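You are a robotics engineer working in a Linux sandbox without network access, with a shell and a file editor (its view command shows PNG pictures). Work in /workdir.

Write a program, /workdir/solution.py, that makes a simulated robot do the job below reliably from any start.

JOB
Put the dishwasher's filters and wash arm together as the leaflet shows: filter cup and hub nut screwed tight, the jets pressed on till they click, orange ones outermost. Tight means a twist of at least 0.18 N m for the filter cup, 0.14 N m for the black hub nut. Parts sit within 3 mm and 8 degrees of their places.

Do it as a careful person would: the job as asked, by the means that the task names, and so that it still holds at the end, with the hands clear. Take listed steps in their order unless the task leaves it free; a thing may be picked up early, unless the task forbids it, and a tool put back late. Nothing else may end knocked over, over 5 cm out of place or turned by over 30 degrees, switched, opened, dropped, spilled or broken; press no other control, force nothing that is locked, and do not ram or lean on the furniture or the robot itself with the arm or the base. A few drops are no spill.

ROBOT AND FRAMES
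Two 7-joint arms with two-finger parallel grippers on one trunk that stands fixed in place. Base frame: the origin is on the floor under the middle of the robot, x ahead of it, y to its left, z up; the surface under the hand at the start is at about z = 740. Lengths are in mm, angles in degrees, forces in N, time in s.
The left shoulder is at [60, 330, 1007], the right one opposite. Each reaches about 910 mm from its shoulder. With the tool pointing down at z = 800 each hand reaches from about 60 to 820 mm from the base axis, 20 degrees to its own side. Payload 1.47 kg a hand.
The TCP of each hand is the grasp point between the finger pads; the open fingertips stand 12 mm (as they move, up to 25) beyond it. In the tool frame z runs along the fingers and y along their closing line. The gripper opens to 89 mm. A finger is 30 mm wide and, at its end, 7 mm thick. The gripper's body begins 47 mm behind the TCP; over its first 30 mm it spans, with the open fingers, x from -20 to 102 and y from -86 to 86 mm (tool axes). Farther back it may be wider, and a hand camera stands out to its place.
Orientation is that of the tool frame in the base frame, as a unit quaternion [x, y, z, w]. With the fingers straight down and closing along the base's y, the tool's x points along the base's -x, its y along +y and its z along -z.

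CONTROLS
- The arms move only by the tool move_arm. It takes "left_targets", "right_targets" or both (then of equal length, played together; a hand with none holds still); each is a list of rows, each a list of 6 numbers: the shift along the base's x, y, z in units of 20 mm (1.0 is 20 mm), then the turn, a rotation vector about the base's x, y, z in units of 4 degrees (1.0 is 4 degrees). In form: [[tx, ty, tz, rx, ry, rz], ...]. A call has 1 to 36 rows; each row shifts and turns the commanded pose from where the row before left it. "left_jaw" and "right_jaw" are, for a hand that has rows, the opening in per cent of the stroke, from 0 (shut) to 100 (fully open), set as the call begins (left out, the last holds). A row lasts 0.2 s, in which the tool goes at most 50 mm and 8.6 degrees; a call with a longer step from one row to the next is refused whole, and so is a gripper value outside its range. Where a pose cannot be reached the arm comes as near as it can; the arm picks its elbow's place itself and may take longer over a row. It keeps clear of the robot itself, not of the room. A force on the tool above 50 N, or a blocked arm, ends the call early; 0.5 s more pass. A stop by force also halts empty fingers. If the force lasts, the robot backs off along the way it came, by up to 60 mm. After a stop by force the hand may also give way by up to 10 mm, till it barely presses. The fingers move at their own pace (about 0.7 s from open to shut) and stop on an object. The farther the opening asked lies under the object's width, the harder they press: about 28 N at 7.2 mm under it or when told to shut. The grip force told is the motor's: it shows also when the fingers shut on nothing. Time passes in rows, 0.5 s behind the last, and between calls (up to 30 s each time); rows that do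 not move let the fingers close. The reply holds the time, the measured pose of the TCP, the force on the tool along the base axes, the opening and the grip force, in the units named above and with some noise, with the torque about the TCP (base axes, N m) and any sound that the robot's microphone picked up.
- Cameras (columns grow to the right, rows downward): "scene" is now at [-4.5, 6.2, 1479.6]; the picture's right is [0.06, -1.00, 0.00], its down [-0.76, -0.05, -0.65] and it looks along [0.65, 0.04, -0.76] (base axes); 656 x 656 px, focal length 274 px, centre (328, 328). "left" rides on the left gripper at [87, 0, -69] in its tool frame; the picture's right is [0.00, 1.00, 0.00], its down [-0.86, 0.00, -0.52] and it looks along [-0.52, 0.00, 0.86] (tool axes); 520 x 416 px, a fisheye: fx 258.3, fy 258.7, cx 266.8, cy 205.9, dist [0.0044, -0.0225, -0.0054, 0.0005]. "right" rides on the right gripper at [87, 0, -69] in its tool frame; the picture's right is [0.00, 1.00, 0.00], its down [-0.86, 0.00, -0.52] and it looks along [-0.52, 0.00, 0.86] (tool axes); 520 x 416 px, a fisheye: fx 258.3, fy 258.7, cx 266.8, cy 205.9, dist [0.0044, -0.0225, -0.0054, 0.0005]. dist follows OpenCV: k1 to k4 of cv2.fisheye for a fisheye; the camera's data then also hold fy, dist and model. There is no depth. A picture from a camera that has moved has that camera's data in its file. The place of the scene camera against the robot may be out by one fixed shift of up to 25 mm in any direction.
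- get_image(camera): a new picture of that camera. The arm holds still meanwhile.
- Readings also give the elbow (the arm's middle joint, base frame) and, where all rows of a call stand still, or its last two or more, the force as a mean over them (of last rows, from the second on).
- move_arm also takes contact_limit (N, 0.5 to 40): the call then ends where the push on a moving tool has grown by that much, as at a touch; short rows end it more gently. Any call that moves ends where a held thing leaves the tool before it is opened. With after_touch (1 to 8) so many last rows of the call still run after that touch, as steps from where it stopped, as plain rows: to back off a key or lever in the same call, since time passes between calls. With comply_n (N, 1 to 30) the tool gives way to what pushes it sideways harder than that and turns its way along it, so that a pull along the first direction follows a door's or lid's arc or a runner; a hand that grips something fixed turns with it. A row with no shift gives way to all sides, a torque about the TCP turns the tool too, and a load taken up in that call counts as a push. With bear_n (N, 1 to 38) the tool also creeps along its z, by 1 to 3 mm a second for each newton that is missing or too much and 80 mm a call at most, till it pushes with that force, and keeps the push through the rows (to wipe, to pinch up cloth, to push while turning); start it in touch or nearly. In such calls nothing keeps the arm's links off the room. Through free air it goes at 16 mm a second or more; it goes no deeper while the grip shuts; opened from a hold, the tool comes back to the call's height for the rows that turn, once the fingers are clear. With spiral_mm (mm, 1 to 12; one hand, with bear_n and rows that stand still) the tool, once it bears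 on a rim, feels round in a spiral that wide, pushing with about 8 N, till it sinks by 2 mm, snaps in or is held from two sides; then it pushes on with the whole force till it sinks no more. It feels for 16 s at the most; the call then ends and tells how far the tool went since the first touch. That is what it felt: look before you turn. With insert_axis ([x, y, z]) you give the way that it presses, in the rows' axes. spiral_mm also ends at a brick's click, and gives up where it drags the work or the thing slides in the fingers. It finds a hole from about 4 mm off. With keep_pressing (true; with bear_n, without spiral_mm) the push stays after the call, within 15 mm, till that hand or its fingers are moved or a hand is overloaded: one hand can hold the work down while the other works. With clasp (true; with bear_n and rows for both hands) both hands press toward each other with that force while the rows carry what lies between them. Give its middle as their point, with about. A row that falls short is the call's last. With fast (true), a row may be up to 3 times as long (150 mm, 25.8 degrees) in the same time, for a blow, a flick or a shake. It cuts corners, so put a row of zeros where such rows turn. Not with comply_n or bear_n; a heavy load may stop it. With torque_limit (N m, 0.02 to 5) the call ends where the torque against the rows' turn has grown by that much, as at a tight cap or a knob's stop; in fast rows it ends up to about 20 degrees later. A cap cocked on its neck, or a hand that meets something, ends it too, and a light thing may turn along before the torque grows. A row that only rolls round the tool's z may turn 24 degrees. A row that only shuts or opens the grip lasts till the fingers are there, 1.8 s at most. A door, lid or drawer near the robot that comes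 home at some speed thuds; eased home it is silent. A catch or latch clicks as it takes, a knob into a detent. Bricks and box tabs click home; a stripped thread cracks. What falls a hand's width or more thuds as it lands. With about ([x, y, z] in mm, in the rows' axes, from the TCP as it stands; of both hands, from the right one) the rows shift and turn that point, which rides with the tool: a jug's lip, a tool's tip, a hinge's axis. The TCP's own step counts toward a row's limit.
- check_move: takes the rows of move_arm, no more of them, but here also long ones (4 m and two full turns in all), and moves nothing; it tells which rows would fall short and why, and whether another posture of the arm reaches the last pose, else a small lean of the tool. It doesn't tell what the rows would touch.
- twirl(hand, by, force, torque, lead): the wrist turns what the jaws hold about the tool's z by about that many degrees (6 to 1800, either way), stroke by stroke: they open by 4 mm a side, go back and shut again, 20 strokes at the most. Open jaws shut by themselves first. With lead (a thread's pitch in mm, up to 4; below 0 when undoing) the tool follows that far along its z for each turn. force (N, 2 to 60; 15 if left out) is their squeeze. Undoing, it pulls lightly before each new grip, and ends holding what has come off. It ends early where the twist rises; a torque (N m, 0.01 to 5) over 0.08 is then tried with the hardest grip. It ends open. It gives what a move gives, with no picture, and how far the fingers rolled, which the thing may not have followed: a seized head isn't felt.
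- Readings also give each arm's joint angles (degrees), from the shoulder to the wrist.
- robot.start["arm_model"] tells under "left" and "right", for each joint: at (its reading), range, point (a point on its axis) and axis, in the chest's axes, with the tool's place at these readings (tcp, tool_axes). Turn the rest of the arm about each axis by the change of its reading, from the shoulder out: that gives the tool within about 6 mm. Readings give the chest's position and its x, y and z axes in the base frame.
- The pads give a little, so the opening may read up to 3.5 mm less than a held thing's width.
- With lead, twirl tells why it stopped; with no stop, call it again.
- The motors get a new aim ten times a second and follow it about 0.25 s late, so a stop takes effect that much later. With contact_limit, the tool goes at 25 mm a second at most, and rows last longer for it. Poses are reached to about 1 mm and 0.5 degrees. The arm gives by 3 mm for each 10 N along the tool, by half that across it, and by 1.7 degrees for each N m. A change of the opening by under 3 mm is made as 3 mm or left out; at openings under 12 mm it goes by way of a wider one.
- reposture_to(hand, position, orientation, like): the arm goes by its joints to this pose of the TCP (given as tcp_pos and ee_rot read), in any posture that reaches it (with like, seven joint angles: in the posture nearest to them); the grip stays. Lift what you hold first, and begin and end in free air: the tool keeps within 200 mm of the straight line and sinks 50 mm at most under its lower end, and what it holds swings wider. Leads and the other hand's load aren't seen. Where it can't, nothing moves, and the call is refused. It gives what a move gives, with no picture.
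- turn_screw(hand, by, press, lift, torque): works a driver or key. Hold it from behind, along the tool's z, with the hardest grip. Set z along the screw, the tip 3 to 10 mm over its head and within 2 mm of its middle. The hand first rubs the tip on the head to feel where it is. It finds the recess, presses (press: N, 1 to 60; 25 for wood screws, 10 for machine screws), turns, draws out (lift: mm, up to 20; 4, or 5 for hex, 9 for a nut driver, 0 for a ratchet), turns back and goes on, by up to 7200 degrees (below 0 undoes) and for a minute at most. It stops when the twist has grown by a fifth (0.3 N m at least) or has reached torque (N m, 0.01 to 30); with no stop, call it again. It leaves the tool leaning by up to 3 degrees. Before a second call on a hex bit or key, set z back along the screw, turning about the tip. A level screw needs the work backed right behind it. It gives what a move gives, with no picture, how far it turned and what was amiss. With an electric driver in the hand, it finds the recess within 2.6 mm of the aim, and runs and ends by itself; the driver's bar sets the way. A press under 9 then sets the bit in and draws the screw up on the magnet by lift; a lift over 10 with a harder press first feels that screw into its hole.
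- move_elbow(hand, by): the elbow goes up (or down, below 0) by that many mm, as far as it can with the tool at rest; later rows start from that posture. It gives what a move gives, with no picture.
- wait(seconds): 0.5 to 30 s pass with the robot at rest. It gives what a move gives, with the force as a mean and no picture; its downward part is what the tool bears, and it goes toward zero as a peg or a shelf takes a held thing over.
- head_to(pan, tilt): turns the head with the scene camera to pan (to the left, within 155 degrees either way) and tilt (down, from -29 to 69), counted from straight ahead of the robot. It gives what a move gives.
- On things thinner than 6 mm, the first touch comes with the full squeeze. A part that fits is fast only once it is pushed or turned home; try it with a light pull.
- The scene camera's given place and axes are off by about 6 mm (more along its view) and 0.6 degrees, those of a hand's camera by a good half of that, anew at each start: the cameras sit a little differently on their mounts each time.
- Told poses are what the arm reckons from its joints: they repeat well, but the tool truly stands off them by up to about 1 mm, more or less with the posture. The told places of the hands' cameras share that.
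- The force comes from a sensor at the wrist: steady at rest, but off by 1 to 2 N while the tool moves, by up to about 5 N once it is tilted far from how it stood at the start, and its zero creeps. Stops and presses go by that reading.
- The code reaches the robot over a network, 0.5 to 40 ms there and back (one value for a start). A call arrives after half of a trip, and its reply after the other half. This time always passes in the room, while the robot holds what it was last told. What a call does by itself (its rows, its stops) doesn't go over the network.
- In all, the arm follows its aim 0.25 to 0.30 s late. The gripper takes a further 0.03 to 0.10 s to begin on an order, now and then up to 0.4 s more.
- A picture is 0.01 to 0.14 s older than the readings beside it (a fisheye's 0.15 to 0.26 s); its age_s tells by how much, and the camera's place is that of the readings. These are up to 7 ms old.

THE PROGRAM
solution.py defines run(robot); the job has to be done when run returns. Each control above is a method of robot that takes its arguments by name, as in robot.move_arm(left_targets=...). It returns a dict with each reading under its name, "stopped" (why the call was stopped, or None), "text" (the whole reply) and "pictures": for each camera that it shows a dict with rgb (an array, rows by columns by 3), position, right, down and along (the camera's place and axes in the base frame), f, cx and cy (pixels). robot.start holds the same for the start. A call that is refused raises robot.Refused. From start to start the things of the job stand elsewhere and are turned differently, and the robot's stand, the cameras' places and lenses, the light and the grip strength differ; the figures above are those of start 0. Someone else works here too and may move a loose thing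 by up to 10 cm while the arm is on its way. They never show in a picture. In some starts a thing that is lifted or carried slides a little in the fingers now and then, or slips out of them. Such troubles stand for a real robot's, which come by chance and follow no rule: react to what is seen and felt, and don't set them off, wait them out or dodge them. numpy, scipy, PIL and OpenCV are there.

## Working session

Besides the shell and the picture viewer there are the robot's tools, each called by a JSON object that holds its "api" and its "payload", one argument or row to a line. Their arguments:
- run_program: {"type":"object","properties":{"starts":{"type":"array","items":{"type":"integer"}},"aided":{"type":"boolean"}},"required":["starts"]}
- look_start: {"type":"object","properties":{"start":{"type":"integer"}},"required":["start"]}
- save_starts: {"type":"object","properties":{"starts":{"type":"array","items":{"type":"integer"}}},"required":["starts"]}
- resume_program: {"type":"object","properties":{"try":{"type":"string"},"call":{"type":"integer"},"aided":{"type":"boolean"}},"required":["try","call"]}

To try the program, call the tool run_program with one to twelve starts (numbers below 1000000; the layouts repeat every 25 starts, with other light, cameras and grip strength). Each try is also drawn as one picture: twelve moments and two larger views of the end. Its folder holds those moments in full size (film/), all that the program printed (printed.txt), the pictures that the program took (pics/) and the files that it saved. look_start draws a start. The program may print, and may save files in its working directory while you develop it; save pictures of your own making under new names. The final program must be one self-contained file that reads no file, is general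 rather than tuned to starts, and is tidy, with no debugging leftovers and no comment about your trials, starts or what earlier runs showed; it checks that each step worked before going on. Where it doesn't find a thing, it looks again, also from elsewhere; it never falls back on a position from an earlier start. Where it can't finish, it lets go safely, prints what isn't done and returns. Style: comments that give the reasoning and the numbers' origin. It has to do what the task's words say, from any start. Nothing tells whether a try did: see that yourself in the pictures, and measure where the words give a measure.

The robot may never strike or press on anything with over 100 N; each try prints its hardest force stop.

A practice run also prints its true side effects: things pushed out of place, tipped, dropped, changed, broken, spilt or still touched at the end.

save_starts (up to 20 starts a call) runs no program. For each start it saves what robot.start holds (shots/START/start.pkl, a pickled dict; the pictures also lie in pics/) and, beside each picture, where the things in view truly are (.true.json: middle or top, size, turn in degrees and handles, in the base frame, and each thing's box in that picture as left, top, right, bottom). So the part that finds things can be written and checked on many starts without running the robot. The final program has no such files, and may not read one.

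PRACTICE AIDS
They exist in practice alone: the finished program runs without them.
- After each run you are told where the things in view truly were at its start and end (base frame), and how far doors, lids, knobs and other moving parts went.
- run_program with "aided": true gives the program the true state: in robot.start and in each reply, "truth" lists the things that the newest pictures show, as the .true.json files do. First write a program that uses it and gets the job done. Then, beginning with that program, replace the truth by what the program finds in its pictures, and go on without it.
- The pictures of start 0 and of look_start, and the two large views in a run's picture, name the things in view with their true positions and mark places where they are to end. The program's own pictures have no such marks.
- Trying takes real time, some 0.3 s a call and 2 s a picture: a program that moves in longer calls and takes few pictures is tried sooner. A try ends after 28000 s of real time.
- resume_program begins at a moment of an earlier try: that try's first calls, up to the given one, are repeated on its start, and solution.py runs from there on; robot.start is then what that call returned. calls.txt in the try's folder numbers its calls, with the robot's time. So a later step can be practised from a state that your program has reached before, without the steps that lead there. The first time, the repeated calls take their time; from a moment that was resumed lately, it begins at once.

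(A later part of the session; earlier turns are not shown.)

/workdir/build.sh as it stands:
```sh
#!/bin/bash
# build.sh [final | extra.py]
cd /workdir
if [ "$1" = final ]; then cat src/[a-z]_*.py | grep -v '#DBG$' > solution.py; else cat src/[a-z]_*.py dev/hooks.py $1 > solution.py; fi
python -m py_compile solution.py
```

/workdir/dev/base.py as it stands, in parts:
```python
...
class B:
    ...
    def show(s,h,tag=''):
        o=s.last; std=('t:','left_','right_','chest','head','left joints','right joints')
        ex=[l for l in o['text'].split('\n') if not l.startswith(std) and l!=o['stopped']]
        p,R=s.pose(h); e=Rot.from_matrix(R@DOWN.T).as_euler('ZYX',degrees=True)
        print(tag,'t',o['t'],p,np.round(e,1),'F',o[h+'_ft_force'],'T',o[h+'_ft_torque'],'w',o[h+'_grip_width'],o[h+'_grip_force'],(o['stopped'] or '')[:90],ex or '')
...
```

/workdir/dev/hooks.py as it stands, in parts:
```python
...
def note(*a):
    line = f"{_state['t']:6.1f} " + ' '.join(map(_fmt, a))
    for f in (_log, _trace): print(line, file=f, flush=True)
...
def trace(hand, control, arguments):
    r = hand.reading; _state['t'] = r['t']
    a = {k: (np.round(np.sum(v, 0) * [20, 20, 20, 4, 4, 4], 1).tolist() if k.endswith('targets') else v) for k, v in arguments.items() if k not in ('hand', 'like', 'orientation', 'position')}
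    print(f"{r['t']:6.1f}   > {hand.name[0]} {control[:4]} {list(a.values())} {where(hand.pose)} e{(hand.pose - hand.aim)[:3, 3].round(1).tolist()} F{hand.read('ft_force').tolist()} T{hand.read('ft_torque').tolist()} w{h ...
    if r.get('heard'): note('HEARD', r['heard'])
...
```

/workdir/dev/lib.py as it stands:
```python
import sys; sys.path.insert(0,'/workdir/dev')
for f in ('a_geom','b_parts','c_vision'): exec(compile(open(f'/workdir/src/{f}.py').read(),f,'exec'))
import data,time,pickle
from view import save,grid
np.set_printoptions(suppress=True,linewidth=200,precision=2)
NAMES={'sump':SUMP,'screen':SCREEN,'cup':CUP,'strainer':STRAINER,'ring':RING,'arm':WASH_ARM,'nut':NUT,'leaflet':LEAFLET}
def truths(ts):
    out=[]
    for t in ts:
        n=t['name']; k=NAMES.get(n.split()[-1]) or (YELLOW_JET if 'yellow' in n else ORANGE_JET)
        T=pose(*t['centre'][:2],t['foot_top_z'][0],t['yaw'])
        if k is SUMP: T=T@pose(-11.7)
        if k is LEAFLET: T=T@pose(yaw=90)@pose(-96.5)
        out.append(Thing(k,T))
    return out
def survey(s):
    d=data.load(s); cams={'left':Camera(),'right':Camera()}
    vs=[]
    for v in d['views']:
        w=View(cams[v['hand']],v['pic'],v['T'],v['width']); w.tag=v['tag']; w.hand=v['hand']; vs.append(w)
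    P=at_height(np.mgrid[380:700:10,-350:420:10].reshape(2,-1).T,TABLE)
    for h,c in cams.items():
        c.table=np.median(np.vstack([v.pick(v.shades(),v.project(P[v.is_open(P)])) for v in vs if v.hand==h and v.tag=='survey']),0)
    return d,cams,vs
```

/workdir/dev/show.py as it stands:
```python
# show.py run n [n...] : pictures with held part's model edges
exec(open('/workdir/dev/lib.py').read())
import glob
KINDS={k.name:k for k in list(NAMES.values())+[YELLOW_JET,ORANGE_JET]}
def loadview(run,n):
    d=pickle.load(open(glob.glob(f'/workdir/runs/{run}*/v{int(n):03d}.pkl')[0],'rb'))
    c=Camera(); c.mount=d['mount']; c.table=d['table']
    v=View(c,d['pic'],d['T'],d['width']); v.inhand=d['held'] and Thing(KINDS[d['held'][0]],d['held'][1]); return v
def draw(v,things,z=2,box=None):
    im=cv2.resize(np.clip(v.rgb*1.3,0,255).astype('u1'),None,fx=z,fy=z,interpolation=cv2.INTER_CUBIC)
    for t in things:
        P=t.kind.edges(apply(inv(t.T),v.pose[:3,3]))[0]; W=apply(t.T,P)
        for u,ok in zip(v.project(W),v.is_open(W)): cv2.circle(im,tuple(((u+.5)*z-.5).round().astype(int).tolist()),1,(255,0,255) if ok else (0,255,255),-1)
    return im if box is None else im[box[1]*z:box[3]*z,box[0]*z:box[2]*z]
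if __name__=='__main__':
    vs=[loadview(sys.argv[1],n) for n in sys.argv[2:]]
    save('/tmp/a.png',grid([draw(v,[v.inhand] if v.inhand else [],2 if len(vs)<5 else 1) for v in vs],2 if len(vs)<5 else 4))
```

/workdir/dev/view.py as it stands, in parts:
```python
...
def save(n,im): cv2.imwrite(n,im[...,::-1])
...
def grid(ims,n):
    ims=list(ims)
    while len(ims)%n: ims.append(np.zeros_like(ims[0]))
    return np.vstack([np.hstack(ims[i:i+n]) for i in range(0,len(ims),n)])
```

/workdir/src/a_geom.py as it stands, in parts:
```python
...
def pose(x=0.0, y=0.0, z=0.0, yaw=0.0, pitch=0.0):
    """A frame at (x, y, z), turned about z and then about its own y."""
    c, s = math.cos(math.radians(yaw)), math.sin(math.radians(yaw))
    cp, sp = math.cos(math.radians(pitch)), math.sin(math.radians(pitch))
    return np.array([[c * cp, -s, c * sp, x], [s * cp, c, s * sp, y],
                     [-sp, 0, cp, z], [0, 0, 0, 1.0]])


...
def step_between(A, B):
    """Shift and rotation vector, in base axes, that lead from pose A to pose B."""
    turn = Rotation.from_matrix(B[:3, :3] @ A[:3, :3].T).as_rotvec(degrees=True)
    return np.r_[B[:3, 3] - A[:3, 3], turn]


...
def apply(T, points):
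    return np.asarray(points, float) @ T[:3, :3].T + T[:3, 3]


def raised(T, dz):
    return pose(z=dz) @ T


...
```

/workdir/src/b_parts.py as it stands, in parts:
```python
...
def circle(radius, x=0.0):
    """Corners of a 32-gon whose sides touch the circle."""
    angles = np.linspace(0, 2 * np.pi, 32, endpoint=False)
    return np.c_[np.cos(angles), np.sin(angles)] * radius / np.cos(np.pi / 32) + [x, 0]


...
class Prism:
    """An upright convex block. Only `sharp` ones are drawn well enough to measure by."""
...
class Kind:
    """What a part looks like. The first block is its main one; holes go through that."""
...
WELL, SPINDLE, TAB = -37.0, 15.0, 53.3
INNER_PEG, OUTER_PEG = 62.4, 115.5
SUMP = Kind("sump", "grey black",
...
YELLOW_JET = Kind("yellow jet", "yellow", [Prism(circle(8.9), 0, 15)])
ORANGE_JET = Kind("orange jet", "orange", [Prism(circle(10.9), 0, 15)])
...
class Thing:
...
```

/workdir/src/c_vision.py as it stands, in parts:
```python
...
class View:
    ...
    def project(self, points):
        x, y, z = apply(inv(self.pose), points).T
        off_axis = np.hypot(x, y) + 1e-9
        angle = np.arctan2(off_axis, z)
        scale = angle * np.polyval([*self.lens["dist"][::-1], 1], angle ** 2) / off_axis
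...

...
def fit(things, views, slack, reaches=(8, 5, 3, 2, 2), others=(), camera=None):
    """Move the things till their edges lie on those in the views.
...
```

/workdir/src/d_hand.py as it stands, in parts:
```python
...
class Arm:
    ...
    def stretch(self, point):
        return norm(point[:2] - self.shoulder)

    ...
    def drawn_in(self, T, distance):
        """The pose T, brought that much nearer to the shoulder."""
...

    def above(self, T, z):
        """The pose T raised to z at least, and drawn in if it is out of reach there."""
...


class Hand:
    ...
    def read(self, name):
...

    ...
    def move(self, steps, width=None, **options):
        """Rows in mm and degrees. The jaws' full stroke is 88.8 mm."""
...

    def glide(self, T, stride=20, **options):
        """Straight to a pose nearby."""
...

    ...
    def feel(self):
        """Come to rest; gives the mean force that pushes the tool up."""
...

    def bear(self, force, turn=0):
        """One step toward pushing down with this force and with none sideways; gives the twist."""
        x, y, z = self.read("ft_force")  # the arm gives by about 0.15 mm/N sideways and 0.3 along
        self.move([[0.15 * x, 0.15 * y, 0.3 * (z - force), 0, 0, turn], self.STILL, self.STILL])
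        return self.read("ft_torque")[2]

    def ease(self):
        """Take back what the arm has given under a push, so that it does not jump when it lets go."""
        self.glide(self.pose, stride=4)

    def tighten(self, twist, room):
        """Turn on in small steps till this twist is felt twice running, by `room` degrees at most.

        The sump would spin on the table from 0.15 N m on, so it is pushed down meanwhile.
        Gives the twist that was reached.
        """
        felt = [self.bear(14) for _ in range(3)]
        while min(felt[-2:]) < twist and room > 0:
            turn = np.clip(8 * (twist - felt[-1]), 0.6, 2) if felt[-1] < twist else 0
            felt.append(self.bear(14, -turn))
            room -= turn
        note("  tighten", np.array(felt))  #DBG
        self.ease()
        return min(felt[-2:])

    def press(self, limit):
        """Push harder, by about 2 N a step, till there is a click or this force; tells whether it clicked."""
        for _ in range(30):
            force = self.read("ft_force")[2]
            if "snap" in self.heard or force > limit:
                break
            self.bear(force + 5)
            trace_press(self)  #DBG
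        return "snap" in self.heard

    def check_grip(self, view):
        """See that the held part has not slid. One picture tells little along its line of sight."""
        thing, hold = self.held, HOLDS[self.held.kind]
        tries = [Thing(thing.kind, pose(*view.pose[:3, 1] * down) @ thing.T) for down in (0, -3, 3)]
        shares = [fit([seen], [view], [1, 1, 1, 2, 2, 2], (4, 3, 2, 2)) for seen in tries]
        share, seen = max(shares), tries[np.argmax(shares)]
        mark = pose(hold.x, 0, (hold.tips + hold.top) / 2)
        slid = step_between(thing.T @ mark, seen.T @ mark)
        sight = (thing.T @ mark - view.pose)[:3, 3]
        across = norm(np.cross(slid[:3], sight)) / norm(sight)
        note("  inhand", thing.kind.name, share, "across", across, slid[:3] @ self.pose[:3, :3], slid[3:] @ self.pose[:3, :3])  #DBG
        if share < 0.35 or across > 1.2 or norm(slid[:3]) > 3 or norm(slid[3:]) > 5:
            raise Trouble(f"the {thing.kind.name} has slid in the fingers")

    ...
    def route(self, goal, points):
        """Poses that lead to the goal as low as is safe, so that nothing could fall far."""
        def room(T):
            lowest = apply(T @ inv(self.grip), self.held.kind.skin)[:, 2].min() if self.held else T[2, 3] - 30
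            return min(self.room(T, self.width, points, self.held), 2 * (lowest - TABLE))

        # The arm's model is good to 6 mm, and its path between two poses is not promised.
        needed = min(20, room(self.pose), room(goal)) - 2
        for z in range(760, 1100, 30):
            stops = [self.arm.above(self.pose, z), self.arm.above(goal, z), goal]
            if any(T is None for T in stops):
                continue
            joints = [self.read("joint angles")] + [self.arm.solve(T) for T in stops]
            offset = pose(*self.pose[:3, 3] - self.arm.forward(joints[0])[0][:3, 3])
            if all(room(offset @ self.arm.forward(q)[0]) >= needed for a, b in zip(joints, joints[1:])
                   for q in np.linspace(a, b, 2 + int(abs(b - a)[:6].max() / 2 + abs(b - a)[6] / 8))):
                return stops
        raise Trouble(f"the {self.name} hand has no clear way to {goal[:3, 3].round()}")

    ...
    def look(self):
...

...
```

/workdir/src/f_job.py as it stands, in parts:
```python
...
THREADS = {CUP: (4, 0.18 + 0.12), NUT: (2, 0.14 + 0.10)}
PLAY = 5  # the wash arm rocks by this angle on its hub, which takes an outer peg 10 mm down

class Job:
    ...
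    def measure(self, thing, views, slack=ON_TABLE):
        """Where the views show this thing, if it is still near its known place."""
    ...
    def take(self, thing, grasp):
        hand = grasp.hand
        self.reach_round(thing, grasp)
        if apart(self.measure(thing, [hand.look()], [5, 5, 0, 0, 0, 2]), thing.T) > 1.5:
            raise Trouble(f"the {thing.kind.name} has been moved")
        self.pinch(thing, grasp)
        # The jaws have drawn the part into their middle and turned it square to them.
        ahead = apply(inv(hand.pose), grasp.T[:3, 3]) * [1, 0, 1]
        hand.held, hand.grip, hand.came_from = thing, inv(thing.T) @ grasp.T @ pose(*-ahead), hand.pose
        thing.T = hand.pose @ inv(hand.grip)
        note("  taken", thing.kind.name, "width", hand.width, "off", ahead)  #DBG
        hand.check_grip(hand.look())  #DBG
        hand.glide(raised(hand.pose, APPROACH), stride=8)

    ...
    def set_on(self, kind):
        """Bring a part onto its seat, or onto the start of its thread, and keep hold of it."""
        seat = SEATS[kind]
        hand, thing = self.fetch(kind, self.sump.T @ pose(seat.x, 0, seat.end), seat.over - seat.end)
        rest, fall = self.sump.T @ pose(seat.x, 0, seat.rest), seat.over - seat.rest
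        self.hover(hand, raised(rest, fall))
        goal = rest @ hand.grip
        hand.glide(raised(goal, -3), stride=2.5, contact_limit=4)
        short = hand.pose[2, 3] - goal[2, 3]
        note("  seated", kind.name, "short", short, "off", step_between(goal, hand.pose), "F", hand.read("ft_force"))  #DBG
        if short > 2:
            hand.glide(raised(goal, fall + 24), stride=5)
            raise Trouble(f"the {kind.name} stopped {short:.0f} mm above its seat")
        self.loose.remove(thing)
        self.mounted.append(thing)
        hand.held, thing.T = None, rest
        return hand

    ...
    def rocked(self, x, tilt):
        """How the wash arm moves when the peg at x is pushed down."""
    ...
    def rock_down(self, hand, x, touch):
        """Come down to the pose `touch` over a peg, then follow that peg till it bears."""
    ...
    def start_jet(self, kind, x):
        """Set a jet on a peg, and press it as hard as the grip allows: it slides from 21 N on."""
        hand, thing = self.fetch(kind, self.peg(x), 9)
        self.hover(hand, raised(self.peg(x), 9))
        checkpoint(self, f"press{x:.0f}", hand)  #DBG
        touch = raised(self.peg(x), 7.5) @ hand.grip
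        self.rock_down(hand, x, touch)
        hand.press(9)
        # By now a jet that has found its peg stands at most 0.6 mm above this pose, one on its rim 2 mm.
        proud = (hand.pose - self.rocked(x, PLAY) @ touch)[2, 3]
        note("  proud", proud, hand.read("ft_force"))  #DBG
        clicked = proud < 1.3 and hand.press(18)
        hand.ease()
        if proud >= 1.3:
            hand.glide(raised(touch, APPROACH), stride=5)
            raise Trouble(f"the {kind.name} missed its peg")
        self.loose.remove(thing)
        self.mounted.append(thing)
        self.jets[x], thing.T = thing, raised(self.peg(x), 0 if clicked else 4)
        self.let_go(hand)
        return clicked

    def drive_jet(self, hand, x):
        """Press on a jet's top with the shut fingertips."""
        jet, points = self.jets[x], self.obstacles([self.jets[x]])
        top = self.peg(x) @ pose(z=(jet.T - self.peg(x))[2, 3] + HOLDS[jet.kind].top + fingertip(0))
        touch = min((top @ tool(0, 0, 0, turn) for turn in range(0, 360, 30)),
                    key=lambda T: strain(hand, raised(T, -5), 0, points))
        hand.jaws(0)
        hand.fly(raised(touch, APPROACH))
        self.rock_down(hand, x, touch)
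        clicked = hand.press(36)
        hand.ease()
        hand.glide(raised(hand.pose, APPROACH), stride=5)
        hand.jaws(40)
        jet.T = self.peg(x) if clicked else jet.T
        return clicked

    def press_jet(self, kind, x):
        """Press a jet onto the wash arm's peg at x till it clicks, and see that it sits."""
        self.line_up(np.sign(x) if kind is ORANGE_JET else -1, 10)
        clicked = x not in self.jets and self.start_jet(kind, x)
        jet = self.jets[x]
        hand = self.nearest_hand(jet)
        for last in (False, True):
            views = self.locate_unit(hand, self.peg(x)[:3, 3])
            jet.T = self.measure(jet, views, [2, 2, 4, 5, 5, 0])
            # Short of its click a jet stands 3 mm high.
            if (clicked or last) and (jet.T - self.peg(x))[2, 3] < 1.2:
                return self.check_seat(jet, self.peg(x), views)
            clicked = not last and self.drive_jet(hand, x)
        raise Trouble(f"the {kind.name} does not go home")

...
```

```bash
cd /workdir && cat > /tmp/s.py <<'E'
__name__='x'
exec(open('/workdir/dev/show.py').read())
import re
YJ=Kind("yellow jet","yellow",[Prism(circle(8.9),0,15)],[circle(1.6)])
OJ=Kind("orange jet","orange",[Prism(circle(10.9),0,15)],[circle(1.6)])
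ims=[]
for run in ('030_start14','030_start1','030_start2','030_start0'):
    L=open(f'/workdir/runs/{run}/trace.txt').read().split('\n'); pics=[]; prev=None
    for l in L:
        if l.strip().startswith('pic '): pics.append(int(l.split()[1]))
        m=re.search(r'  arm \(([-\d.]+),([-\d.]+),([-\d.]+);([-\d.]+)\)',l)
        if m: arm=pose(*map(float,m.groups()))
        m=re.search(r'measure (yellow|orange) jet 3 ([\d.]+) \(([-\d.]+),([-\d.]+),(8[-\d.]+);([-\d.]+)\)',l)
        if m and pics[-1]!=prev:
            prev=pics[-1]; vs=[loadview(run,n) for n in pics[-3:]]
            T=pose(*map(float,m.groups()[2:])); loc=(inv(arm)@T)[:3,3]; x=min((62.4,-62.4,115.5,-115.5),key=lambda x:abs(x-loc[0]))
            peg=arm@pose(x,0,14,0 if x>0 else 180)
            for K in ((YELLOW_JET,YJ) if m.group(1)=='yellow' else (ORANGE_JET,OJ)):
                t=Thing(K,raised(peg,3)); sh=fit([t],vs,[3,3,4,20,20,0],(12,8,5,3,2,2))
                print(run[4:],pics[-1],int(x),m.group(2),f'{sh:.2f}',step_between(np.eye(4),inv(peg)@t.T)[:5].round(1),end=' | ' if not K.holes else '\n')
            if (run,pics[-1]) in (('030_start14',135),):
                for v in vs:
                    u=v.project(t.T[None,:3,3])[0].astype(int); ims.append(draw(v,[t],6,(u[0]-35,u[1]-35,u[0]+35,u[1]+35)))
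save('/tmp/a.png',grid(ims,3))
E
python /tmp/s.py
```

```text
start14 120 -62 0.93 0.72 [-0.9  0.4  3.6  0.9  2.4] | start14 120 -62 0.93 0.80 [-0.7  0.1  4.6 -0.6  1.3]
start14 123 -62 0.82 0.58 [-0.3  0.1 -0.7  0.4 -1.9] | start14 123 -62 0.82 0.75 [-0.5  0.2  0.2 -0.2 -1.3]
start14 135 62 0.48 0.46 [-1.4 -0.5  5.6 -3.6 27.8] | start14 135 62 0.48 0.36 [  2.2   0.    6.6  -2.4 -17.3]
start14 165 62 0.36 0.52 [-1.2 -0.8  4.9 -5.5 25.5] | start14 165 62 0.36 0.37 [  2.1  -0.1   6.2  -2.7 -16.6]
start14 195 62 0.44 0.50 [-1.1 -0.9  4.9 -5.3 25.6] | start14 195 62 0.44 0.35 [  2.4  -0.2   6.4  -3.5 -18.1]
start14 225 62 0.46 0.43 [-0.9 -0.8  5.7 -4.9 27. ] | start14 225 62 0.46 0.34 [  2.7   0.    7.1  -3.2 -18. ]
start1 122 -62 0.87 0.29 [ 2.3 -1.  -5.1 12.5 40.6] | start1 122 -62 0.87 0.31 [ 0.9  4.4  8.6 56.8 28.2]
start1 125 -62 0.81 0.06 [ -1.7   0.1   3.   -6.4 -13.1] | start1 125 -62 0.81 0.00 [ 0.  -0.   3.  -0.8 -0.4]
start1 137 62 0.72 0.00 [0. 0. 3. 0. 0.] | start1 137 62 0.72 0.00 [0. 0. 3. 0. 0.]
start1 140 62 0.74 0.26 [ 1.2  1.   1.  -3.8 12.5] | start1 140 62 0.74 0.26 [ 1.2  1.   1.  -3.8 12.5]
start1 152 -115 0.62 0.08 [ -4.1  -0.8  14.4  21.4 -50. ] | start1 152 -115 0.62 0.75 [ -1.1  -0.6   6.5  17.3 -28.1]
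start1 167 115 0.78 0.12 [ 1.1 -1.3  2.1  9.8 14. ] | start1 167 115 0.78 0.07 [ 1.1 -1.3  2.1  9.8 14. ]
start1 170 115 0.82 0.00 [0. 0. 3. 0. 0.] | start1 170 115 0.82 0.00 [0. 0. 3. 0. 0.]
start2 141 -62 0.78 0.63 [-1.6  0.   3.2  1.9 14.4] | start2 141 -62 0.78 0.66 [-1.1 -0.2  4.   0.1 12.2]
start2 144 -62 0.88 0.66 [-0.6  0.1 -0.6  1.7 -1.2] | start2 144 -62 0.88 0.77 [-0.7  0.   0.4  1.  -0.1]
start2 156 62 0.61 0.64 [-1.5  0.3  4.4 -1.4 22.5] | start2 156 62 0.61 0.75 [-1.2  0.2  5.2 -2.8 22.3]
start2 159 62 0.84 0.84 [-0.6 -0.  -0.7 -1.4 -1.2] | start2 159 62 0.84 0.82 [-0.7  0.1  0.  -0.9 -0.9]
start2 171 -115 0.80 0.75 [0.1 0.  3.5 2.3 2.4] | start2 171 -115 0.80 0.53 [ 0.6  0.3  4.5  6.  -5. ]
start2 174 -115 0.72 0.64 [ 0.3 -0.1 -1.3 -1.5 -1.2] | start2 174 -115 0.72 0.47 [ 0.6  0.2 -0.6  1.7 -7.7]
start2 189 115 0.67 0.66 [ 0.3 -0.3 -1.1 -2.7  1. ] | start2 189 115 0.67 0.43 [ 0.8 -0.1 -0.4 -0.4 -6.6]
start0 167 -62 0.80 0.68 [-0.4 -0.4  3.  -1.4  1. ] | start0 167 -62 0.80 0.73 [-0.4 -0.2  3.8 -0.7  1.6]
start0 170 -62 0.75 0.67 [-0.6 -0.6 -0.9 -3.2  0.4] | start0 170 -62 0.75 0.74 [-0.7 -0.3  0.  -1.8  1.3]
start0 182 62 0.72 0.80 [-1.   0.   4.   1.5  7.9] | start0 182 62 0.72 0.79 [-1.  -0.2  4.7  1.   8.5]
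start0 185 62 0.64 0.72 [-0.5  0.1 -0.4  3.   0.8] | start0 185 62 0.64 0.75 [-0.4 -0.2  0.3  0.6 -0.6]
```

```bash
cd /workdir && cat > /tmp/p2.py <<'E'
import re,sys,numpy as np,glob
np.set_printoptions(suppress=True,linewidth=220,precision=2)
rows=[]
for run in ('030_start0','030_start1','030_start2','030_start14'):
    L=open(f'runs/{run}/trace.txt').read().split('\n'); cur=None; peg=''
    for l in L:
        if 'CHECKPOINT press' in l: peg=l.split()[-1]
        if ' rock ' in l: cur=[last]
        m=re.search(r'> (.) .*\(([-\d.]+),([-\d.]+),([-\d.]+);([-\d.]+)\) e\[(.*?)\] F\[(.*?)\]',l)
        if m:
            last=[1 if m.group(1)=='l' else -1]+[float(m.group(i)) for i in (2,3,4,5)]+[float(x) for x in (m.group(6)+','+m.group(7)).split(',')]
            if cur is not None:
                if re.search(r'-1\.5, 0\.0, 0\.0, 0\.0',l): cur.append(last)
                else:
                    a=np.array(cur); cur=None; r=a[0,1:3]-[60,330*a[0,0]]; st=np.hypot(*r); r/=st; R=np.array([[*r,0],[-r[1],r[0],0],[0,0,1]])
                    e=a[:,5:8]@R.T; F=a[:,8:11]@R.T
                    k=np.polyfit(F[:,2],e,1)[0]; kf=F[len(F)//3:].mean(0)
                    print(run[4:],peg,'L' if a[0,0]>0 else 'R',int(st),'bearing',int(np.degrees(np.arctan2(r[1],r[0]))),'tool',int(a[0,4]),'give/N',k,'meanF',kf[:2], 'moved',(a[-1,1:4]-a[0,1:4])@R.T)
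                    rows+=[np.r_[st,e[i]-e[0],F[i]-F[0]] for i in range(1,len(e))]
rows=np.array(rows); print(np.linalg.lstsq(rows[:,4:],rows[:,1:4],rcond=None)[0].T)
E
python /tmp/p2.py
```

```text
start0 press-62 L 635 bearing -11 tool 79 give/N [0.26 0.03 0.88] meanF [-1.16  0.38] moved [ 2.88  0.36 -5.  ]
start0 press-62 L 639 bearing -11 tool 81 give/N [0.24 0.   0.87] meanF [-1.19  0.2 ] moved [ 1.63  0.52 -5.1 ]
start0 press62 L 644 bearing 0 tool 83 give/N [0.28 0.   0.89] meanF [-1.48 -0.48] moved [ 1.79 -0.62 -4.6 ]
start0 press62 L 648 bearing 0 tool 109 give/N [ 0.25 -0.02  0.89] meanF [-1.37 -1.07] moved [ 1.68 -2.32 -6.3 ]
start0 press-116 L 635 bearing -15 tool 77 give/N [0.16 0.07 0.82] meanF [-0.24 -0.64] moved [ 0.56 -0.15 -0.9 ]
start1 press-62 L 598 bearing -27 tool 45 give/N [ 0.25 -0.07  0.79] meanF [-0.41  0.36] moved [ 4.03 -0.41 -4.1 ]
start1 press-62 L 603 bearing -27 tool 48 give/N [ 0.25 -0.    0.84] meanF [-0.82 -0.29] moved [ 3.58 -0.63 -5.6 ]
start1 press62 L 644 bearing -15 tool 51 give/N [0.27 0.06 0.91] meanF [-0.68 -0.65] moved [ 2.62 -0.82 -5.4 ]
start1 press62 L 645 bearing -15 tool 80 give/N [ 0.19 -0.16  0.87] meanF [-1.7  -1.91] moved [ 0.49 -4.33 -5.8 ]
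start1 press-116 L 592 bearing -32 tool 49 give/N [0.3  0.05 0.84] meanF [ 0.26 -0.11] moved [ 4.26  0.56 -8.3 ]
start1 press116 L 598 bearing -32 tool -129 give/N [0.3  0.   0.83] meanF [ 0.04 -0.18] moved [ 4.34 -0.68 -4.6 ]
start1 press116 L 601 bearing -32 tool -127 give/N [0.25 0.05 0.8 ] meanF [-1.06 -0.45] moved [ 2.8  -0.12 -6.2 ]
start2 press-62 L 530 bearing -44 tool 118 give/N [0.26 0.05 0.69] meanF [-2.02  0.05] moved [ 1.49  0.2  -5.7 ]
start2 press-62 R 476 bearing 37 tool -121 give/N [0.24 0.1  0.64] meanF [-0.94  1.26] moved [ 2.56  2.2  -5.7 ]
start2 press62 R 512 bearing 52 tool 120 give/N [0.28 0.07 0.71] meanF [-1.02 -0.48] moved [ 2.32  0.28 -5.3 ]
start2 press62 L 407 bearing -39 tool 119 give/N [ 0.23 -0.01  0.63] meanF [ 0.68 -0.9 ] moved [ 5.48 -1.34 -7.3 ]
start2 press-116 R 473 bearing 30 tool -61 give/N [0.26 0.04 0.7 ] meanF [-0.24 -0.24] moved [ 3.19  0.08 -3.8 ]
start2 press-116 R 478 bearing 30 tool 121 give/N [ 0.31 -0.03  0.69] meanF [-0.07  0.17] moved [ 6.22  0.47 -7.3 ]
start2 press116 R 484 bearing 30 tool -56 give/N [0.31 0.13 0.72] meanF [-0.05 -0.79] moved [ 3.14 -0.01 -7.8 ]
start14 press-62 R 435 bearing 37 tool -144 give/N [ 0.12 -0.01  0.57] meanF [-1.98  0.35] moved [ 0.51  0.49 -4.1 ]
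start14 press-62 R 437 bearing 37 tool -54 give/N [ 0.2  -0.02  0.62] meanF [-2.5   0.32] moved [ 0.39  0.33 -5.3 ]
start14 press62 R 568 bearing 37 tool -145 give/N [ 0.32 -0.    0.81] meanF [-1.2   0.17] moved [ 1.74  0.3  -5.2 ]
[[ 0.39  0.01  0.27]
 [ 0.01  0.58 -0.  ]
 [ 0.56 -0.39  0.83]]
```

```bash
cd /workdir && grep -h -E 'CHECK (filter|strainer|screen)|seated (strainer|screen|wash)|inhand strainer' runs/030_start{0,1,2,3,14}/log.txt | cut -c1-130
```

```text
 437.1   seated screen short 0.06 off [ 0.13 -0.01  0.06  0.   -0.   -0.07] F [0.2 0.  0.2]
 452.2   CHECK screen [ 0.2   0.1   0.26 -0.01 -0.14 -0.02]
 546.8   CHECK filter cup [ 0.78  0.22  0.15  0.56 -0.87  0.17]
 580.3   inhand strainer 0.73 across 0.48 [0.14 0.46 0.04] [ 0.79  1.21 -0.83]
 586.7   inhand strainer 0.64 across 0.34 [-0.    0.32  0.15] [0.11 1.04 1.57]
 589.5   seated strainer short 0.04 off [ 0.56  0.15  0.04 -0.02 -0.16 -0.01] F [-0.1 -0.2  0.9]
 603.8   CHECK strainer [-0.15 -0.06 -0.05  0.15  0.6  -0.13]
 736.6   seated wash arm short 1.61 off [ 0.01 -0.67  1.61  0.15 -0.18 -0.06] F [-0.4 -0.3  1.1]
 259.1   seated screen short 0.11 off [ 0.9  -0.64  0.11  0.04 -0.11  0.11] F [-0.5  0.6  0.5]
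 273.4   CHECK screen [ 0.35 -0.5   0.32  0.48 -0.05  0.01]
 369.4   CHECK filter cup [ 0.48  0.46  0.01  0.46 -0.67  0.37]
 403.4   inhand strainer 0.66 across 0.35 [-0.01  0.35 -0.04] [ 0.29  1.37 -0.21]
 412.4   inhand strainer 0.56 across 0.33 [0.05 0.32 0.05] [-0.01  0.91  0.17]
 414.9   seated strainer short -0.23 off [ 0.41  0.07 -0.23 -0.06 -0.15  0.01] F [-0.2  0.5  3.5]
 430.1   CHECK strainer [-0.38  0.09 -0.77 -0.86  0.17  0.42]
 558.4   seated wash arm short 0.33 off [ 0.17 -0.19  0.33 -0.04  0.11  0.16] F [0.3 0.  0.6]
 258.5   seated screen short -0.18 off [ 0.42 -0.06 -0.18 -0.   -0.    0.  ] F [ 0.1 -0.4  0.6]
 274.2   CHECK screen [-0.33 -0.4   0.06 -0.18  0.05  0.02]
 369.2   CHECK filter cup [ 0.37  0.39 -0.05 -0.04 -0.6   0.16]
 399.8   inhand strainer 0.82 across 0.42 [ 0.03  0.42 -0.1 ] [ 1.32  0.75 -1.12]
 405.7   inhand strainer 0.55 across 0.40 [0.36 0.13 0.16] [-0.13  0.5  -0.37]
 407.3   seated strainer short 12.45 off [ 0.28 -0.32 12.45  0.26 -0.02  0.06] F [-0.4 -0.4 -0.4]
 463.1   inhand strainer 0.79 across 0.38 [0.13 0.37 0.01] [ 1.25  1.47 -0.66]
 469.0   inhand strainer 0.57 across 0.69 [ 0.16  0.69 -0.2 ] [ 1.11  0.62 -1.03]
 471.7   seated strainer short 0.44 off [ 0.48 -0.11  0.44 -0.1   0.06  0.12] F [-0.1 -0.3  0.6]
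 487.5   CHECK strainer [-0.58 -0.14 -0.41 -0.13  0.55  0.17]
 584.9   seated wash arm short 16.11 off [ 0.03  0.23 16.11  0.1  -0.06 -0.1 ] F [ 0.  -0.2 -1. ]
 640.1   seated wash arm short 0.16 off [ 0.11  0.55  0.16  0.04 -0.16 -0.1 ] F [ 0.1 -0.3  0.3]
 266.8   seated screen short 32.78 off [ 0.44  0.34 32.78  0.    0.    0.11] F [ 0.4  0.1 -0.9]
 326.2   seated screen short 0.23 off [-0.02  0.03  0.23  0.2   0.16 -0.03] F [-0.3  0.7 -0.1]
 342.5   CHECK screen [ 0.55  0.1   0.08 -0.26 -0.18 -0.07]
 571.6   CHECK filter cup [-0.22 -0.59 -0.41  0.04  0.    0.37]
 604.7   inhand strainer 0.82 across 0.23 [ 0.05  0.23 -0.02] [ 1.53  2.03 -1.07]
 611.0   inhand strainer 0.67 across 0.12 [-0.18  0.03  0.36] [-0.11  0.95  0.78]
 612.7   seated strainer short 12.87 off [ 0.58  0.4  12.87  0.2   0.16 -0.1 ] F [ 0.2  0.3 -0.2]
 666.4   inhand strainer 0.81 across 0.66 [0.59 0.32 0.22] [ 1.39  1.36 -1.06]
 672.0   inhand strainer 0.65 across 0.61 [0.25 0.06 0.62] [0.27 0.42 0.92]
 673.7   seated strainer short 12.83 off [-0.02 -0.07 12.83  0.2   0.16  0.32] F [ 0.1 -0.1  0.2]
 726.7   inhand strainer 0.82 across 0.37 [ 0.38  0.34 -0.18] [ 1.26  0.44 -1.08]
 732.4   inhand strainer 0.66 across 0.33 [ 0.16 -0.01  0.31] [-0.03 -0.28  1.05]
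 734.1   seated strainer short 12.61 off [ 0.    0.1  12.61  0.16 -0.2  -0.17] F [ 0.4 -0.3 -0.3]
 788.6   inhand strainer 0.83 across 0.49 [ 0.29  0.46 -0.05] [ 1.4   1.05 -1.04]
 795.8   inhand strainer 0.70 across 0.51 [0.25 0.11 0.47] [ 0.09 -0.17  0.6 ]
 797.5   seated strainer short 12.43 off [-0.09 -0.15 12.43 -0.    0.    0.09] F [ 0.  -0.2  0. ]
 249.6   seated screen short 0.47 off [ 0.13  0.03  0.47  0.04 -0.11 -0.03] F [-0.2  0.2  0.8]
 263.3   CHECK screen [-0.56 -0.19  0.4   0.31  0.21  0.05]
 358.7   CHECK filter cup [ 0.96 -0.24 -0.14 -0.43 -1.52  0.4 ]
 391.2   inhand strainer 0.77 across 0.63 [0.15 0.53 0.33] [ 1.01  1.53 -1.14]
 400.3   inhand strainer 0.78 across 0.60 [0.   0.56 0.29] [ 0.85  1.56 -0.77]
 403.1   seated strainer short -0.11 off [ 0.23 -0.32 -0.11  0.18 -0.18  0.19] F [-0.4 -0.1  0. ]
 417.4   CHECK strainer [-0.31 -0.21 -0.43 -0.13  0.03 -0.25]
 524.7   seated wash arm short 0.50 off [ 0.46  0.34  0.5   0.04 -0.11  0.2 ] F [-0.2  0.1  0.8]
```

```bash
cd /workdir && python - <<'E'
import re
def sub(f,a,b):
    s=open(f).read(); assert s.count(a)==1,(f,a,s.count(a)); open(f,'w').write(s.replace(a,b))
d='src/d_hand.py'; j='src/f_job.py'; p='src/b_parts.py'
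sub(d,"stops = [self.arm.above(self.pose, z), self.arm.above(goal, z), goal]","stops = [self.arm.above(T, z) for T in (self.pose, goal) if T[2, 3] < z] + [goal]")
s=open(d).read()
a=s.index("    def bear(self"); b=s.index("    def ease(self")
s=s[:a]+'''    def bear(self, force, line, turn=0):
        """One step toward pushing along the tool with this force; gives the twist.

        Sideways the tool acts as a spring of about 5 N/mm that is tied to the z axis of `line`.
        """
        T = self.pose
        x, y, z = self.read("ft_force") @ T[:3, :3]
        ahead = 0.3 * (force + z)  # the arm gives by at least 0.3 mm/N along the tool, 0.15 across
        shift = T[:3, :3] @ ([0.15 * x, 0.15 * y, ahead] + apply(inv(T), line[:3, 3]) * [0.7, 0.7, 0])
        # It gives by swinging about its shoulder, 190 mm higher up, and so would slide outward.
        shift += (self.arm.drawn_in(T, ahead * 190 / self.arm.stretch(T[:3, 3])) - T)[:3, 3]
        self.move([[*shift, 0, 0, turn], self.STILL, self.STILL])
        return self.read("ft_torque")[2]

'''+s[b:]
open(d,'w').write(s)
sub(d,"[self.bear(14) for _ in range(3)]","[self.bear(14, self.pose) for _ in range(3)]")
sub(d,"self.bear(14, -turn)","self.bear(14, self.pose, -turn)")
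sub(d,"def press(self, limit):","def press(self, limit, line):")
sub(d,"self.bear(force + 5)","self.bear(force + 5, line)")
sub(d,"across > 1.2 or norm(slid[:3]) > 3 or","across > 1.8 or norm(slid[:3]) > 3.5 or")
sub(j,"        hand.check_grip(hand.look())  #DBG\n","")
sub(p,"INNER_PEG, OUTER_PEG = 62.4, 115.5","INNER_PEG, OUTER_PEG = 61.8, 115.7")
sub(j,'''        hand.glide(raised(goal, -3), stride=2.5, contact_limit=4)
        short = hand.pose[2, 3] - goal[2, 3]
        note("  seated", kind.name, "short", short, "off", step_between(goal, hand.pose), "F", hand.read("ft_force"))  #DBG
        if short > 2:
''','''        for x, y in SEARCH:
            hand.glide(pose(x, y, hand.pose[2, 3] - goal[2, 3] + 3) @ goal, stride=3)
            hand.glide(pose(x, y, -3) @ goal, stride=2, contact_limit=4)
            short = hand.pose[2, 3] - goal[2, 3]
            note("  seated", kind.name, x, y, "short", short, "off", step_between(goal, hand.pose), "F", hand.read("ft_force"))  #DBG
            if short < 2.5:
                break
        else:
''')
sub(j,"PLAY = 5 ","""# The parts have about 0.8 mm of play in their seats; these are the offsets at which to feel for one.
SEARCH = [(0, 0)] + [apply(pose(yaw=yaw + 30 * radius), [radius, 0, 0])[:2] for radius in (1, 2) for yaw in (0, 180, 120, 300, 240, 60)]
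PLAY = 5 """)
sub(j,"""        hand.press(9)
""","""        line = hand.aim
        hand.press(9, line)
""")
sub(j,"hand.press(18)","hand.press(18, line)")
sub(j,"hand.press(36)","hand.press(36, hand.aim)")
sub(j,"""        touch = raised(self.peg(x), 7.5) @ hand.grip
""","""        touch = raised(self.peg(x), 7.5) @ hand.grip
        touch = scan_peg(self, hand, x, touch)  #DBG
""")
sub(j,"jet.T = self.measure(jet, views, [2, 2, 4, 5, 5, 0])","jet.T = self.measure(jet, views, [2, 2, 4, 20, 20, 0])")
sub('dev/show.py',"f'/workdir/runs/{run}*/v","f'/workdir/runs/{run}/v")
E
cat > /tmp/scan.py <<'E'


def scan_peg(job, hand, x, touch):
    out = job.peg(x)[:3, 0] * np.sign(x); res = []
    for off in (0, -1, 1, -2, 2, -3, 3, 0):
        t = pose(*out * off) @ touch
        hand.glide(raised(t, 3), stride=5); hand.feel(); f0 = hand.read('ft_force')
        job.rock_down(hand, x, t)
        line = hand.aim; row = []
        for k in range(3):
            F = hand.read('ft_force') - f0
            row += [(hand.pose - job.rocked(x, PLAY) @ t)[2, 3], F[2], F @ out]
            if k < 2: hand.bear(7, line)
        note('  SCAN', int(x), off, np.array(row).round(1)); res.append((row[-3] + 0.13 * row[-2], off))
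        hand.ease()
        for tilt in (4, 2, 0): hand.glide(job.rocked(x, tilt) @ t, stride=5)
        hand.glide(raised(t, 3), stride=5)
    low = min(res)[0]; mid = np.mean(sorted({o for h, o in res if h < low + 1}))
    note('  MID', mid)
    touch = pose(*out * mid) @ touch
    hand.glide(raised(touch, 3), stride=5)
    return touch
E
./build.sh /tmp/scan.py
```

```text
(no output)
```

{"api": "run_program", "payload": {
  "starts": [4,6]
}}

```text
start 4: the program ran to its end; ended at 883 s after 640 calls; force stops 0; side effects: sa strainer on the floor; picture: runs/031_start4/film.png
truly, at the start (base frame, mm): dishwasher sump middle [580.0, 18.0, 796.0], turned 105.0 degrees; steel filter screen middle [721.0, 312.0, 750.0], turned 94.0 degrees; blue strainer middle [484.0, 431.0, 754.0], turned -26.0 degrees; green bearing ring middle [752.0, 101.0, 744.0], turned -91.0 degrees; white wash arm middle [820.0, -283.0, 751.0], turned 105.0 degrees; filter cup middle [694.0, 479.0, 760.0], turned 60.0 degrees; black hub nut middle [613.0, -245.0, 749.0], turned 134.0 degrees; yellow jet middle [621.0, 208.0, 747.0], turned 60.0 degrees; yellow jet middle [719.0, -209.0, 747.0], turned -32.0 degrees; orange jet middle [696.0, 137.0, 747.0], turned 77.0 degrees; orange jet middle [489.0, -153.0, 747.0], turned 98.0 degrees
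truly, at the end (base frame, mm): dishwasher sump middle [580.0, 18.0, 796.0], turned 106.0 degrees; steel filter screen middle [583.0, 7.0, 790.0], turned 107.0 degrees; blue strainer middle [258.0, 293.0, 19.0], turned -38.0 degrees; green bearing ring middle [752.0, 101.0, 744.0], turned -91.0 degrees; white wash arm middle [820.0, -283.0, 751.0], turned 105.0 degrees; filter cup middle [593.0, -29.0, 774.0], turned 32.0 degrees; black hub nut middle [613.0, -245.0, 749.0], turned 134.0 degrees; yellow jet middle [621.0, 208.0, 747.0], turned 60.0 degrees; yellow jet middle [719.0, -209.0, 747.0], turned -32.0 degrees; orange jet middle [696.0, 137.0, 747.0], turned 77.0 degrees; orange jet middle [489.0, -153.0, 747.0], turned 98.0 degrees
Trying again: the filter cup stopped 5 mm above its seat.
Trying again: the filter cup is not where it was.
Trying again: the strainer has slid in the fingers.
Trying again: the strainer has slid in the fingers.
Trying again: the strainer is no longer in the fingers.
Trying again: no strainer is to be seen.
Giving up, as it went wrong too often. Still to do: mount the strainer, mount the bearing ring, mount the wash arm, mount the hub nut, press on the first yellow jet, press on the second yellow jet, press on the first orange jet, press on the second orange jet, turn the wash arm along the sump.

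start 6: the program ran to its end; ended at 2108 s after 1806 calls; force stops 0; side effects: none; picture: runs/031_start6/film.png
truly, at the start (base frame, mm): dishwasher sump middle [561.0, -137.0, 796.0], turned -87.0 degrees; steel filter screen middle [752.0, 161.0, 750.0], turned -36.0 degrees; blue strainer middle [424.0, 252.0, 754.0], turned 2.0 degrees; green bearing ring middle [721.0, 301.0, 744.0], turned -4.0 degrees; white wash arm middle [776.0, -156.0, 751.0], turned -77.0 degrees; filter cup middle [591.0, 376.0, 760.0], turned 137.0 degrees; black hub nut middle [720.0, -337.0, 749.0], turned -153.0 degrees; yellow jet middle [536.0, 81.0, 747.0], turned 75.0 degrees; yellow jet middle [672.0, -255.0, 747.0], turned -44.0 degrees; orange jet middle [531.0, 40.0, 747.0], turned -3.0 degrees; orange jet middle [464.0, -169.0, 747.0], turned -178.0 degrees
truly, at the end (base frame, mm): dishwasher sump middle [561.0, -137.0, 796.0], turned -87.0 degrees; steel filter screen middle [560.0, -126.0, 790.0], turned -87.0 degrees; blue strainer middle [559.0, -88.0, 794.0], turned 89.0 degrees; green bearing ring middle [561.0, -141.0, 818.0], turned 21.0 degrees; white wash arm middle [561.0, -141.0, 834.0], turned 92.0 degrees; filter cup middle [558.0, -89.0, 774.0], turned -80.0 degrees; black hub nut middle [561.0, -141.0, 848.0], turned -103.0 degrees; yellow jet middle [558.0, -79.0, 845.0], turned -88.0 degrees; yellow jet middle [564.0, -203.0, 844.0], turned -109.0 degrees; orange jet middle [556.0, -25.0, 844.0], turned 173.0 degrees; orange jet middle [566.0, -257.0, 845.0], turned -78.0 degrees
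Trying again: the screen is not where it was.
Trying again: the hub nut has slid in the fingers.
The unit is put together.
```

```bash
cd /workdir; grep -E 'SCAN|MID|proud|HEARD|CHECK (y|o)|measure (yellow|orange) jet 3 .*,8' runs/031_start6/log.txt | cut -c1-130; grep -E 'seated|TROUBLE' runs/031_start6/log.txt | cut -c1-110
```

```text
1067.3   SCAN -61 0 [ 0.7  3.4  0.3  0.5  4.4  0.3  0.3  6.2 -0.1]
1087.6   SCAN -61 -1 [0.8 3.6 0.8 0.3 4.7 0.7 0.3 5.2 0.2]
1105.8   SCAN -61 1 [ 1.1  4.1 -1.3  1.1  4.3 -0.1  1.   5.  -0.5]
1124.0   SCAN -61 -2 [1.1 3.7 1.  0.9 3.6 1.1 0.5 4.9 1.2]
1142.6   SCAN -61 2 [ 1.6  4.2 -2.2  1.4  5.8 -2.6  1.4  5.9 -3.7]
1161.2   SCAN -61 -3 [ 2.3  4.8 -1.2  2.3  5.2 -0.5  2.2  7.1 -1.6]
1179.9   SCAN -61 3 [ 2.2  3.9  0.3  2.1  6.1  0.4  2.1  6.6 -0.8]
1201.8   SCAN -61 0 [-0.5  3.6 -0.6 -0.7  4.4 -0.6 -0.8  5.9 -0.7]
1205.6   MID 0.00
1225.7   proud -1.04 [ 1.8 -0.9 10.4]
1249.2   measure yellow jet 3 1.00 (559.5,-78.7,840.5;-89.0) change [ 0.08 -0.2  -0.3  -8.7  -2.17 -0.18]
1281.3 HEARD snap
1297.0   measure yellow jet 3 0.92 (559.1,-78.3,836.0;-88.5) change [ 0.09 -0.01 -0.8  -0.14 -1.77  0.03]
1297.0   measure yellow jet 3 0.94 (559.1,-78.3,836.0;-88.5) change [-0.01  0.02  0.02  0.23  0.01 -0.  ]
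1297.0   CHECK yellow jet [-0.01  0.09 -0.78  1.76  0.04  0.03]
1321.6   measure yellow jet 3 0.92 (535.6,82.1,739.4;-28.9) change [ -0.18   0.07  -0.27  -0.    -0.   -10.13]
1357.5   SCAN 61 0 [-0.4  3.7  0.3 -0.7  5.1  0.1 -0.7  5.  -1.3]
1380.7   SCAN 61 -1 [-0.4  3.7  0.7 -1.3  4.1  0.2 -1.6  5.2  0.3]
1402.3   SCAN 61 1 [ 0.   3.6 -0.4 -0.1  5.  -0.5 -0.4  5.6 -2.3]
1422.3   SCAN 61 -2 [ 0.7  3.6  1.6  0.3  4.6  1.5 -0.2  6.1  1.6]
1442.2   SCAN 61 2 [ 0.8  3.8 -2.6  0.7  4.9 -2.9  0.6  5.9 -3. ]
1462.2   SCAN 61 -3 [ 1.4  3.8 -0.5  1.3  5.3 -1.1  1.2  6.5 -0.8]
1480.6   SCAN 61 3 [ 1.3  3.5 -0.3  1.2  5.   0.3  1.1  6.4 -0.6]
1502.1   SCAN 61 0 [-0.2  3.9  0.4 -0.3  5.3 -1.  -0.4  6.6 -0.8]
1505.9   MID -0.50
1523.9   proud -1.01 [0.2 0.8 9.1]
1532.9 HEARD snap
1546.7   measure yellow jet 3 0.81 (561.5,-201.1,836.7;-89.4) change [ 0.09  0.27 -0.13  2.31 -1.02  0.04]
1546.7   measure yellow jet 3 0.80 (561.5,-201.1,836.7;-89.5) change [-0.    0.   -0.01  0.01  0.07 -0.04]
1546.7   CHECK yellow jet [-0.28  0.1  -0.14  0.97  2.31  0.04]
1608.0   SCAN -115 0 [ 0.4  4.  -0.2  0.3  4.9 -0.4  0.1  6.  -0.7]
1628.9   SCAN -115 -1 [ 0.2  4.4  1.2 -0.3  4.6 -0.2 -0.8  5.9 -0.3]
1648.7   SCAN -115 1 [ 0.5  3.9 -1.2  0.3  5.6 -1.6  0.3  5.8 -1.7]
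1670.3   SCAN -115 -2 [ 0.2  4.3  1.   0.3  4.7  0.8 -0.5  4.9  0.9]
1691.6   SCAN -115 2 [ 1.2  4.7 -2.9  1.   5.7 -3.2  0.9  6.9 -3.5]
1710.4   SCAN -115 -3 [ 2.1  3.5  0.1  2.   4.1  0.7  1.7  6.2 -1.1]
1728.9   SCAN -115 3 [ 2.2  3.5 -0.8  1.7  4.8 -1.7  1.8  5.7 -1.8]
1748.9   SCAN -115 0 [-0.1  4.6 -0.6 -0.5  4.2 -0.2 -0.8  4.9 -1.2]
1752.7   MID -1.00
1770.1   proud -1.95 [1.  0.8 9.3]
1778.0 HEARD snap
1792.6   measure orange jet 3 0.79 (561.1,-24.9,836.6;-90.6) change [-0.52 -0.44 -0.26 -3.32  4.01 -0.01]
1792.6   measure orange jet 3 0.78 (561.1,-24.9,836.5;-90.7) change [-0.07 -0.07 -0.14 -0.16  0.14 -0.02]
1792.6   CHECK orange jet [ 0.52 -0.58 -0.41 -4.12 -3.52 -0.04]
1876.3   SCAN 115 0 [ 0.6  4.1  1.1  0.4  5.1  0.8 -0.2  6.1  0.3]
1896.1   SCAN 115 -1 [ 0.6  3.7 -0.5  0.3  4.5 -0.5  0.2  4.7 -0.6]
1916.0   SCAN 115 1 [ 0.8  4.4 -0.8  0.1  4.8 -0.8 -0.1  6.4 -2.4]
1936.0   SCAN 115 -2 [0.6 4.1 1.5 0.3 4.8 1.6 0.2 4.9 2.7]
1954.5   SCAN 115 2 [ 2.4  4.   0.4  2.2  5.4  0.3  2.   6.5 -0.1]
1973.5   SCAN 115 -3 [1.9 3.2 3.2 1.5 4.1 4.2 1.1 4.5 3.6]
1993.5   SCAN 115 3 [2.1 5.  0.2 2.  6.3 0.7 1.9 6.3 1.7]
2014.0   SCAN 115 0 [ 0.9  4.8  0.3  0.9  4.8  0.3  0.6  6.  -0.3]
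2017.8   MID -0.50
2035.3   proud -1.39 [1.6 2.  9.3]
2057.4   measure orange jet 3 0.89 (556.4,-24.3,840.7;92.0) change [-0.23 -0.11 -0.29 -2.41  1.54  0.  ]
2090.9 HEARD snap
2105.5   measure orange jet 3 0.84 (555.9,-24.9,836.3;92.4) change [ 0.07 -0.2  -0.63 -1.02 -1.83 -0.01]
2105.5   measure orange jet 3 0.84 (555.9,-24.9,836.3;92.5) change [ 0.   -0.01 -0.01 -0.05 -0.02  0.1 ]
2105.5   CHECK orange jet [-0.21 -0.07 -0.64 -1.81  1.14  0.09]
 184.5 TROUBLE the screen is not where it was
 383.3   seated screen 0 0 short 0.44 off [ 0.35 -0.02  0.44  0.24 -0.08 -0.09] F [ 0.  -0.4  2.6]
 450.2   seated filter cup 0 0 short -0.44 off [-0.53 -0.14 -0.44 -0.   -0.    0.17] F [-0.2 -0.6  0.4]
 576.1   seated strainer 0 0 short -0.31 off [ 0.37  0.02 -0.31 -0.   -0.   -0.06] F [1.3 0.  0. ]
 641.8   seated bearing ring 0 0 short -0.37 off [ 0.42 -0.19 -0.37 -0.17 -0.2  -0.2 ] F [-0.9  0.   2.5]
 742.0   seated wash arm 0 0 short 0.16 off [ 0.19  0.11  0.16 -0.24  0.08  0.02] F [ 0.8  0.2 -0.8]
 786.0 TROUBLE the hub nut has slid in the fingers
 837.5   seated hub nut 0 0 short -0.57 off [-0.47 -0.12 -0.57 -0.   -0.   -0.  ] F [ 1.3  0.2 -1.1]
```

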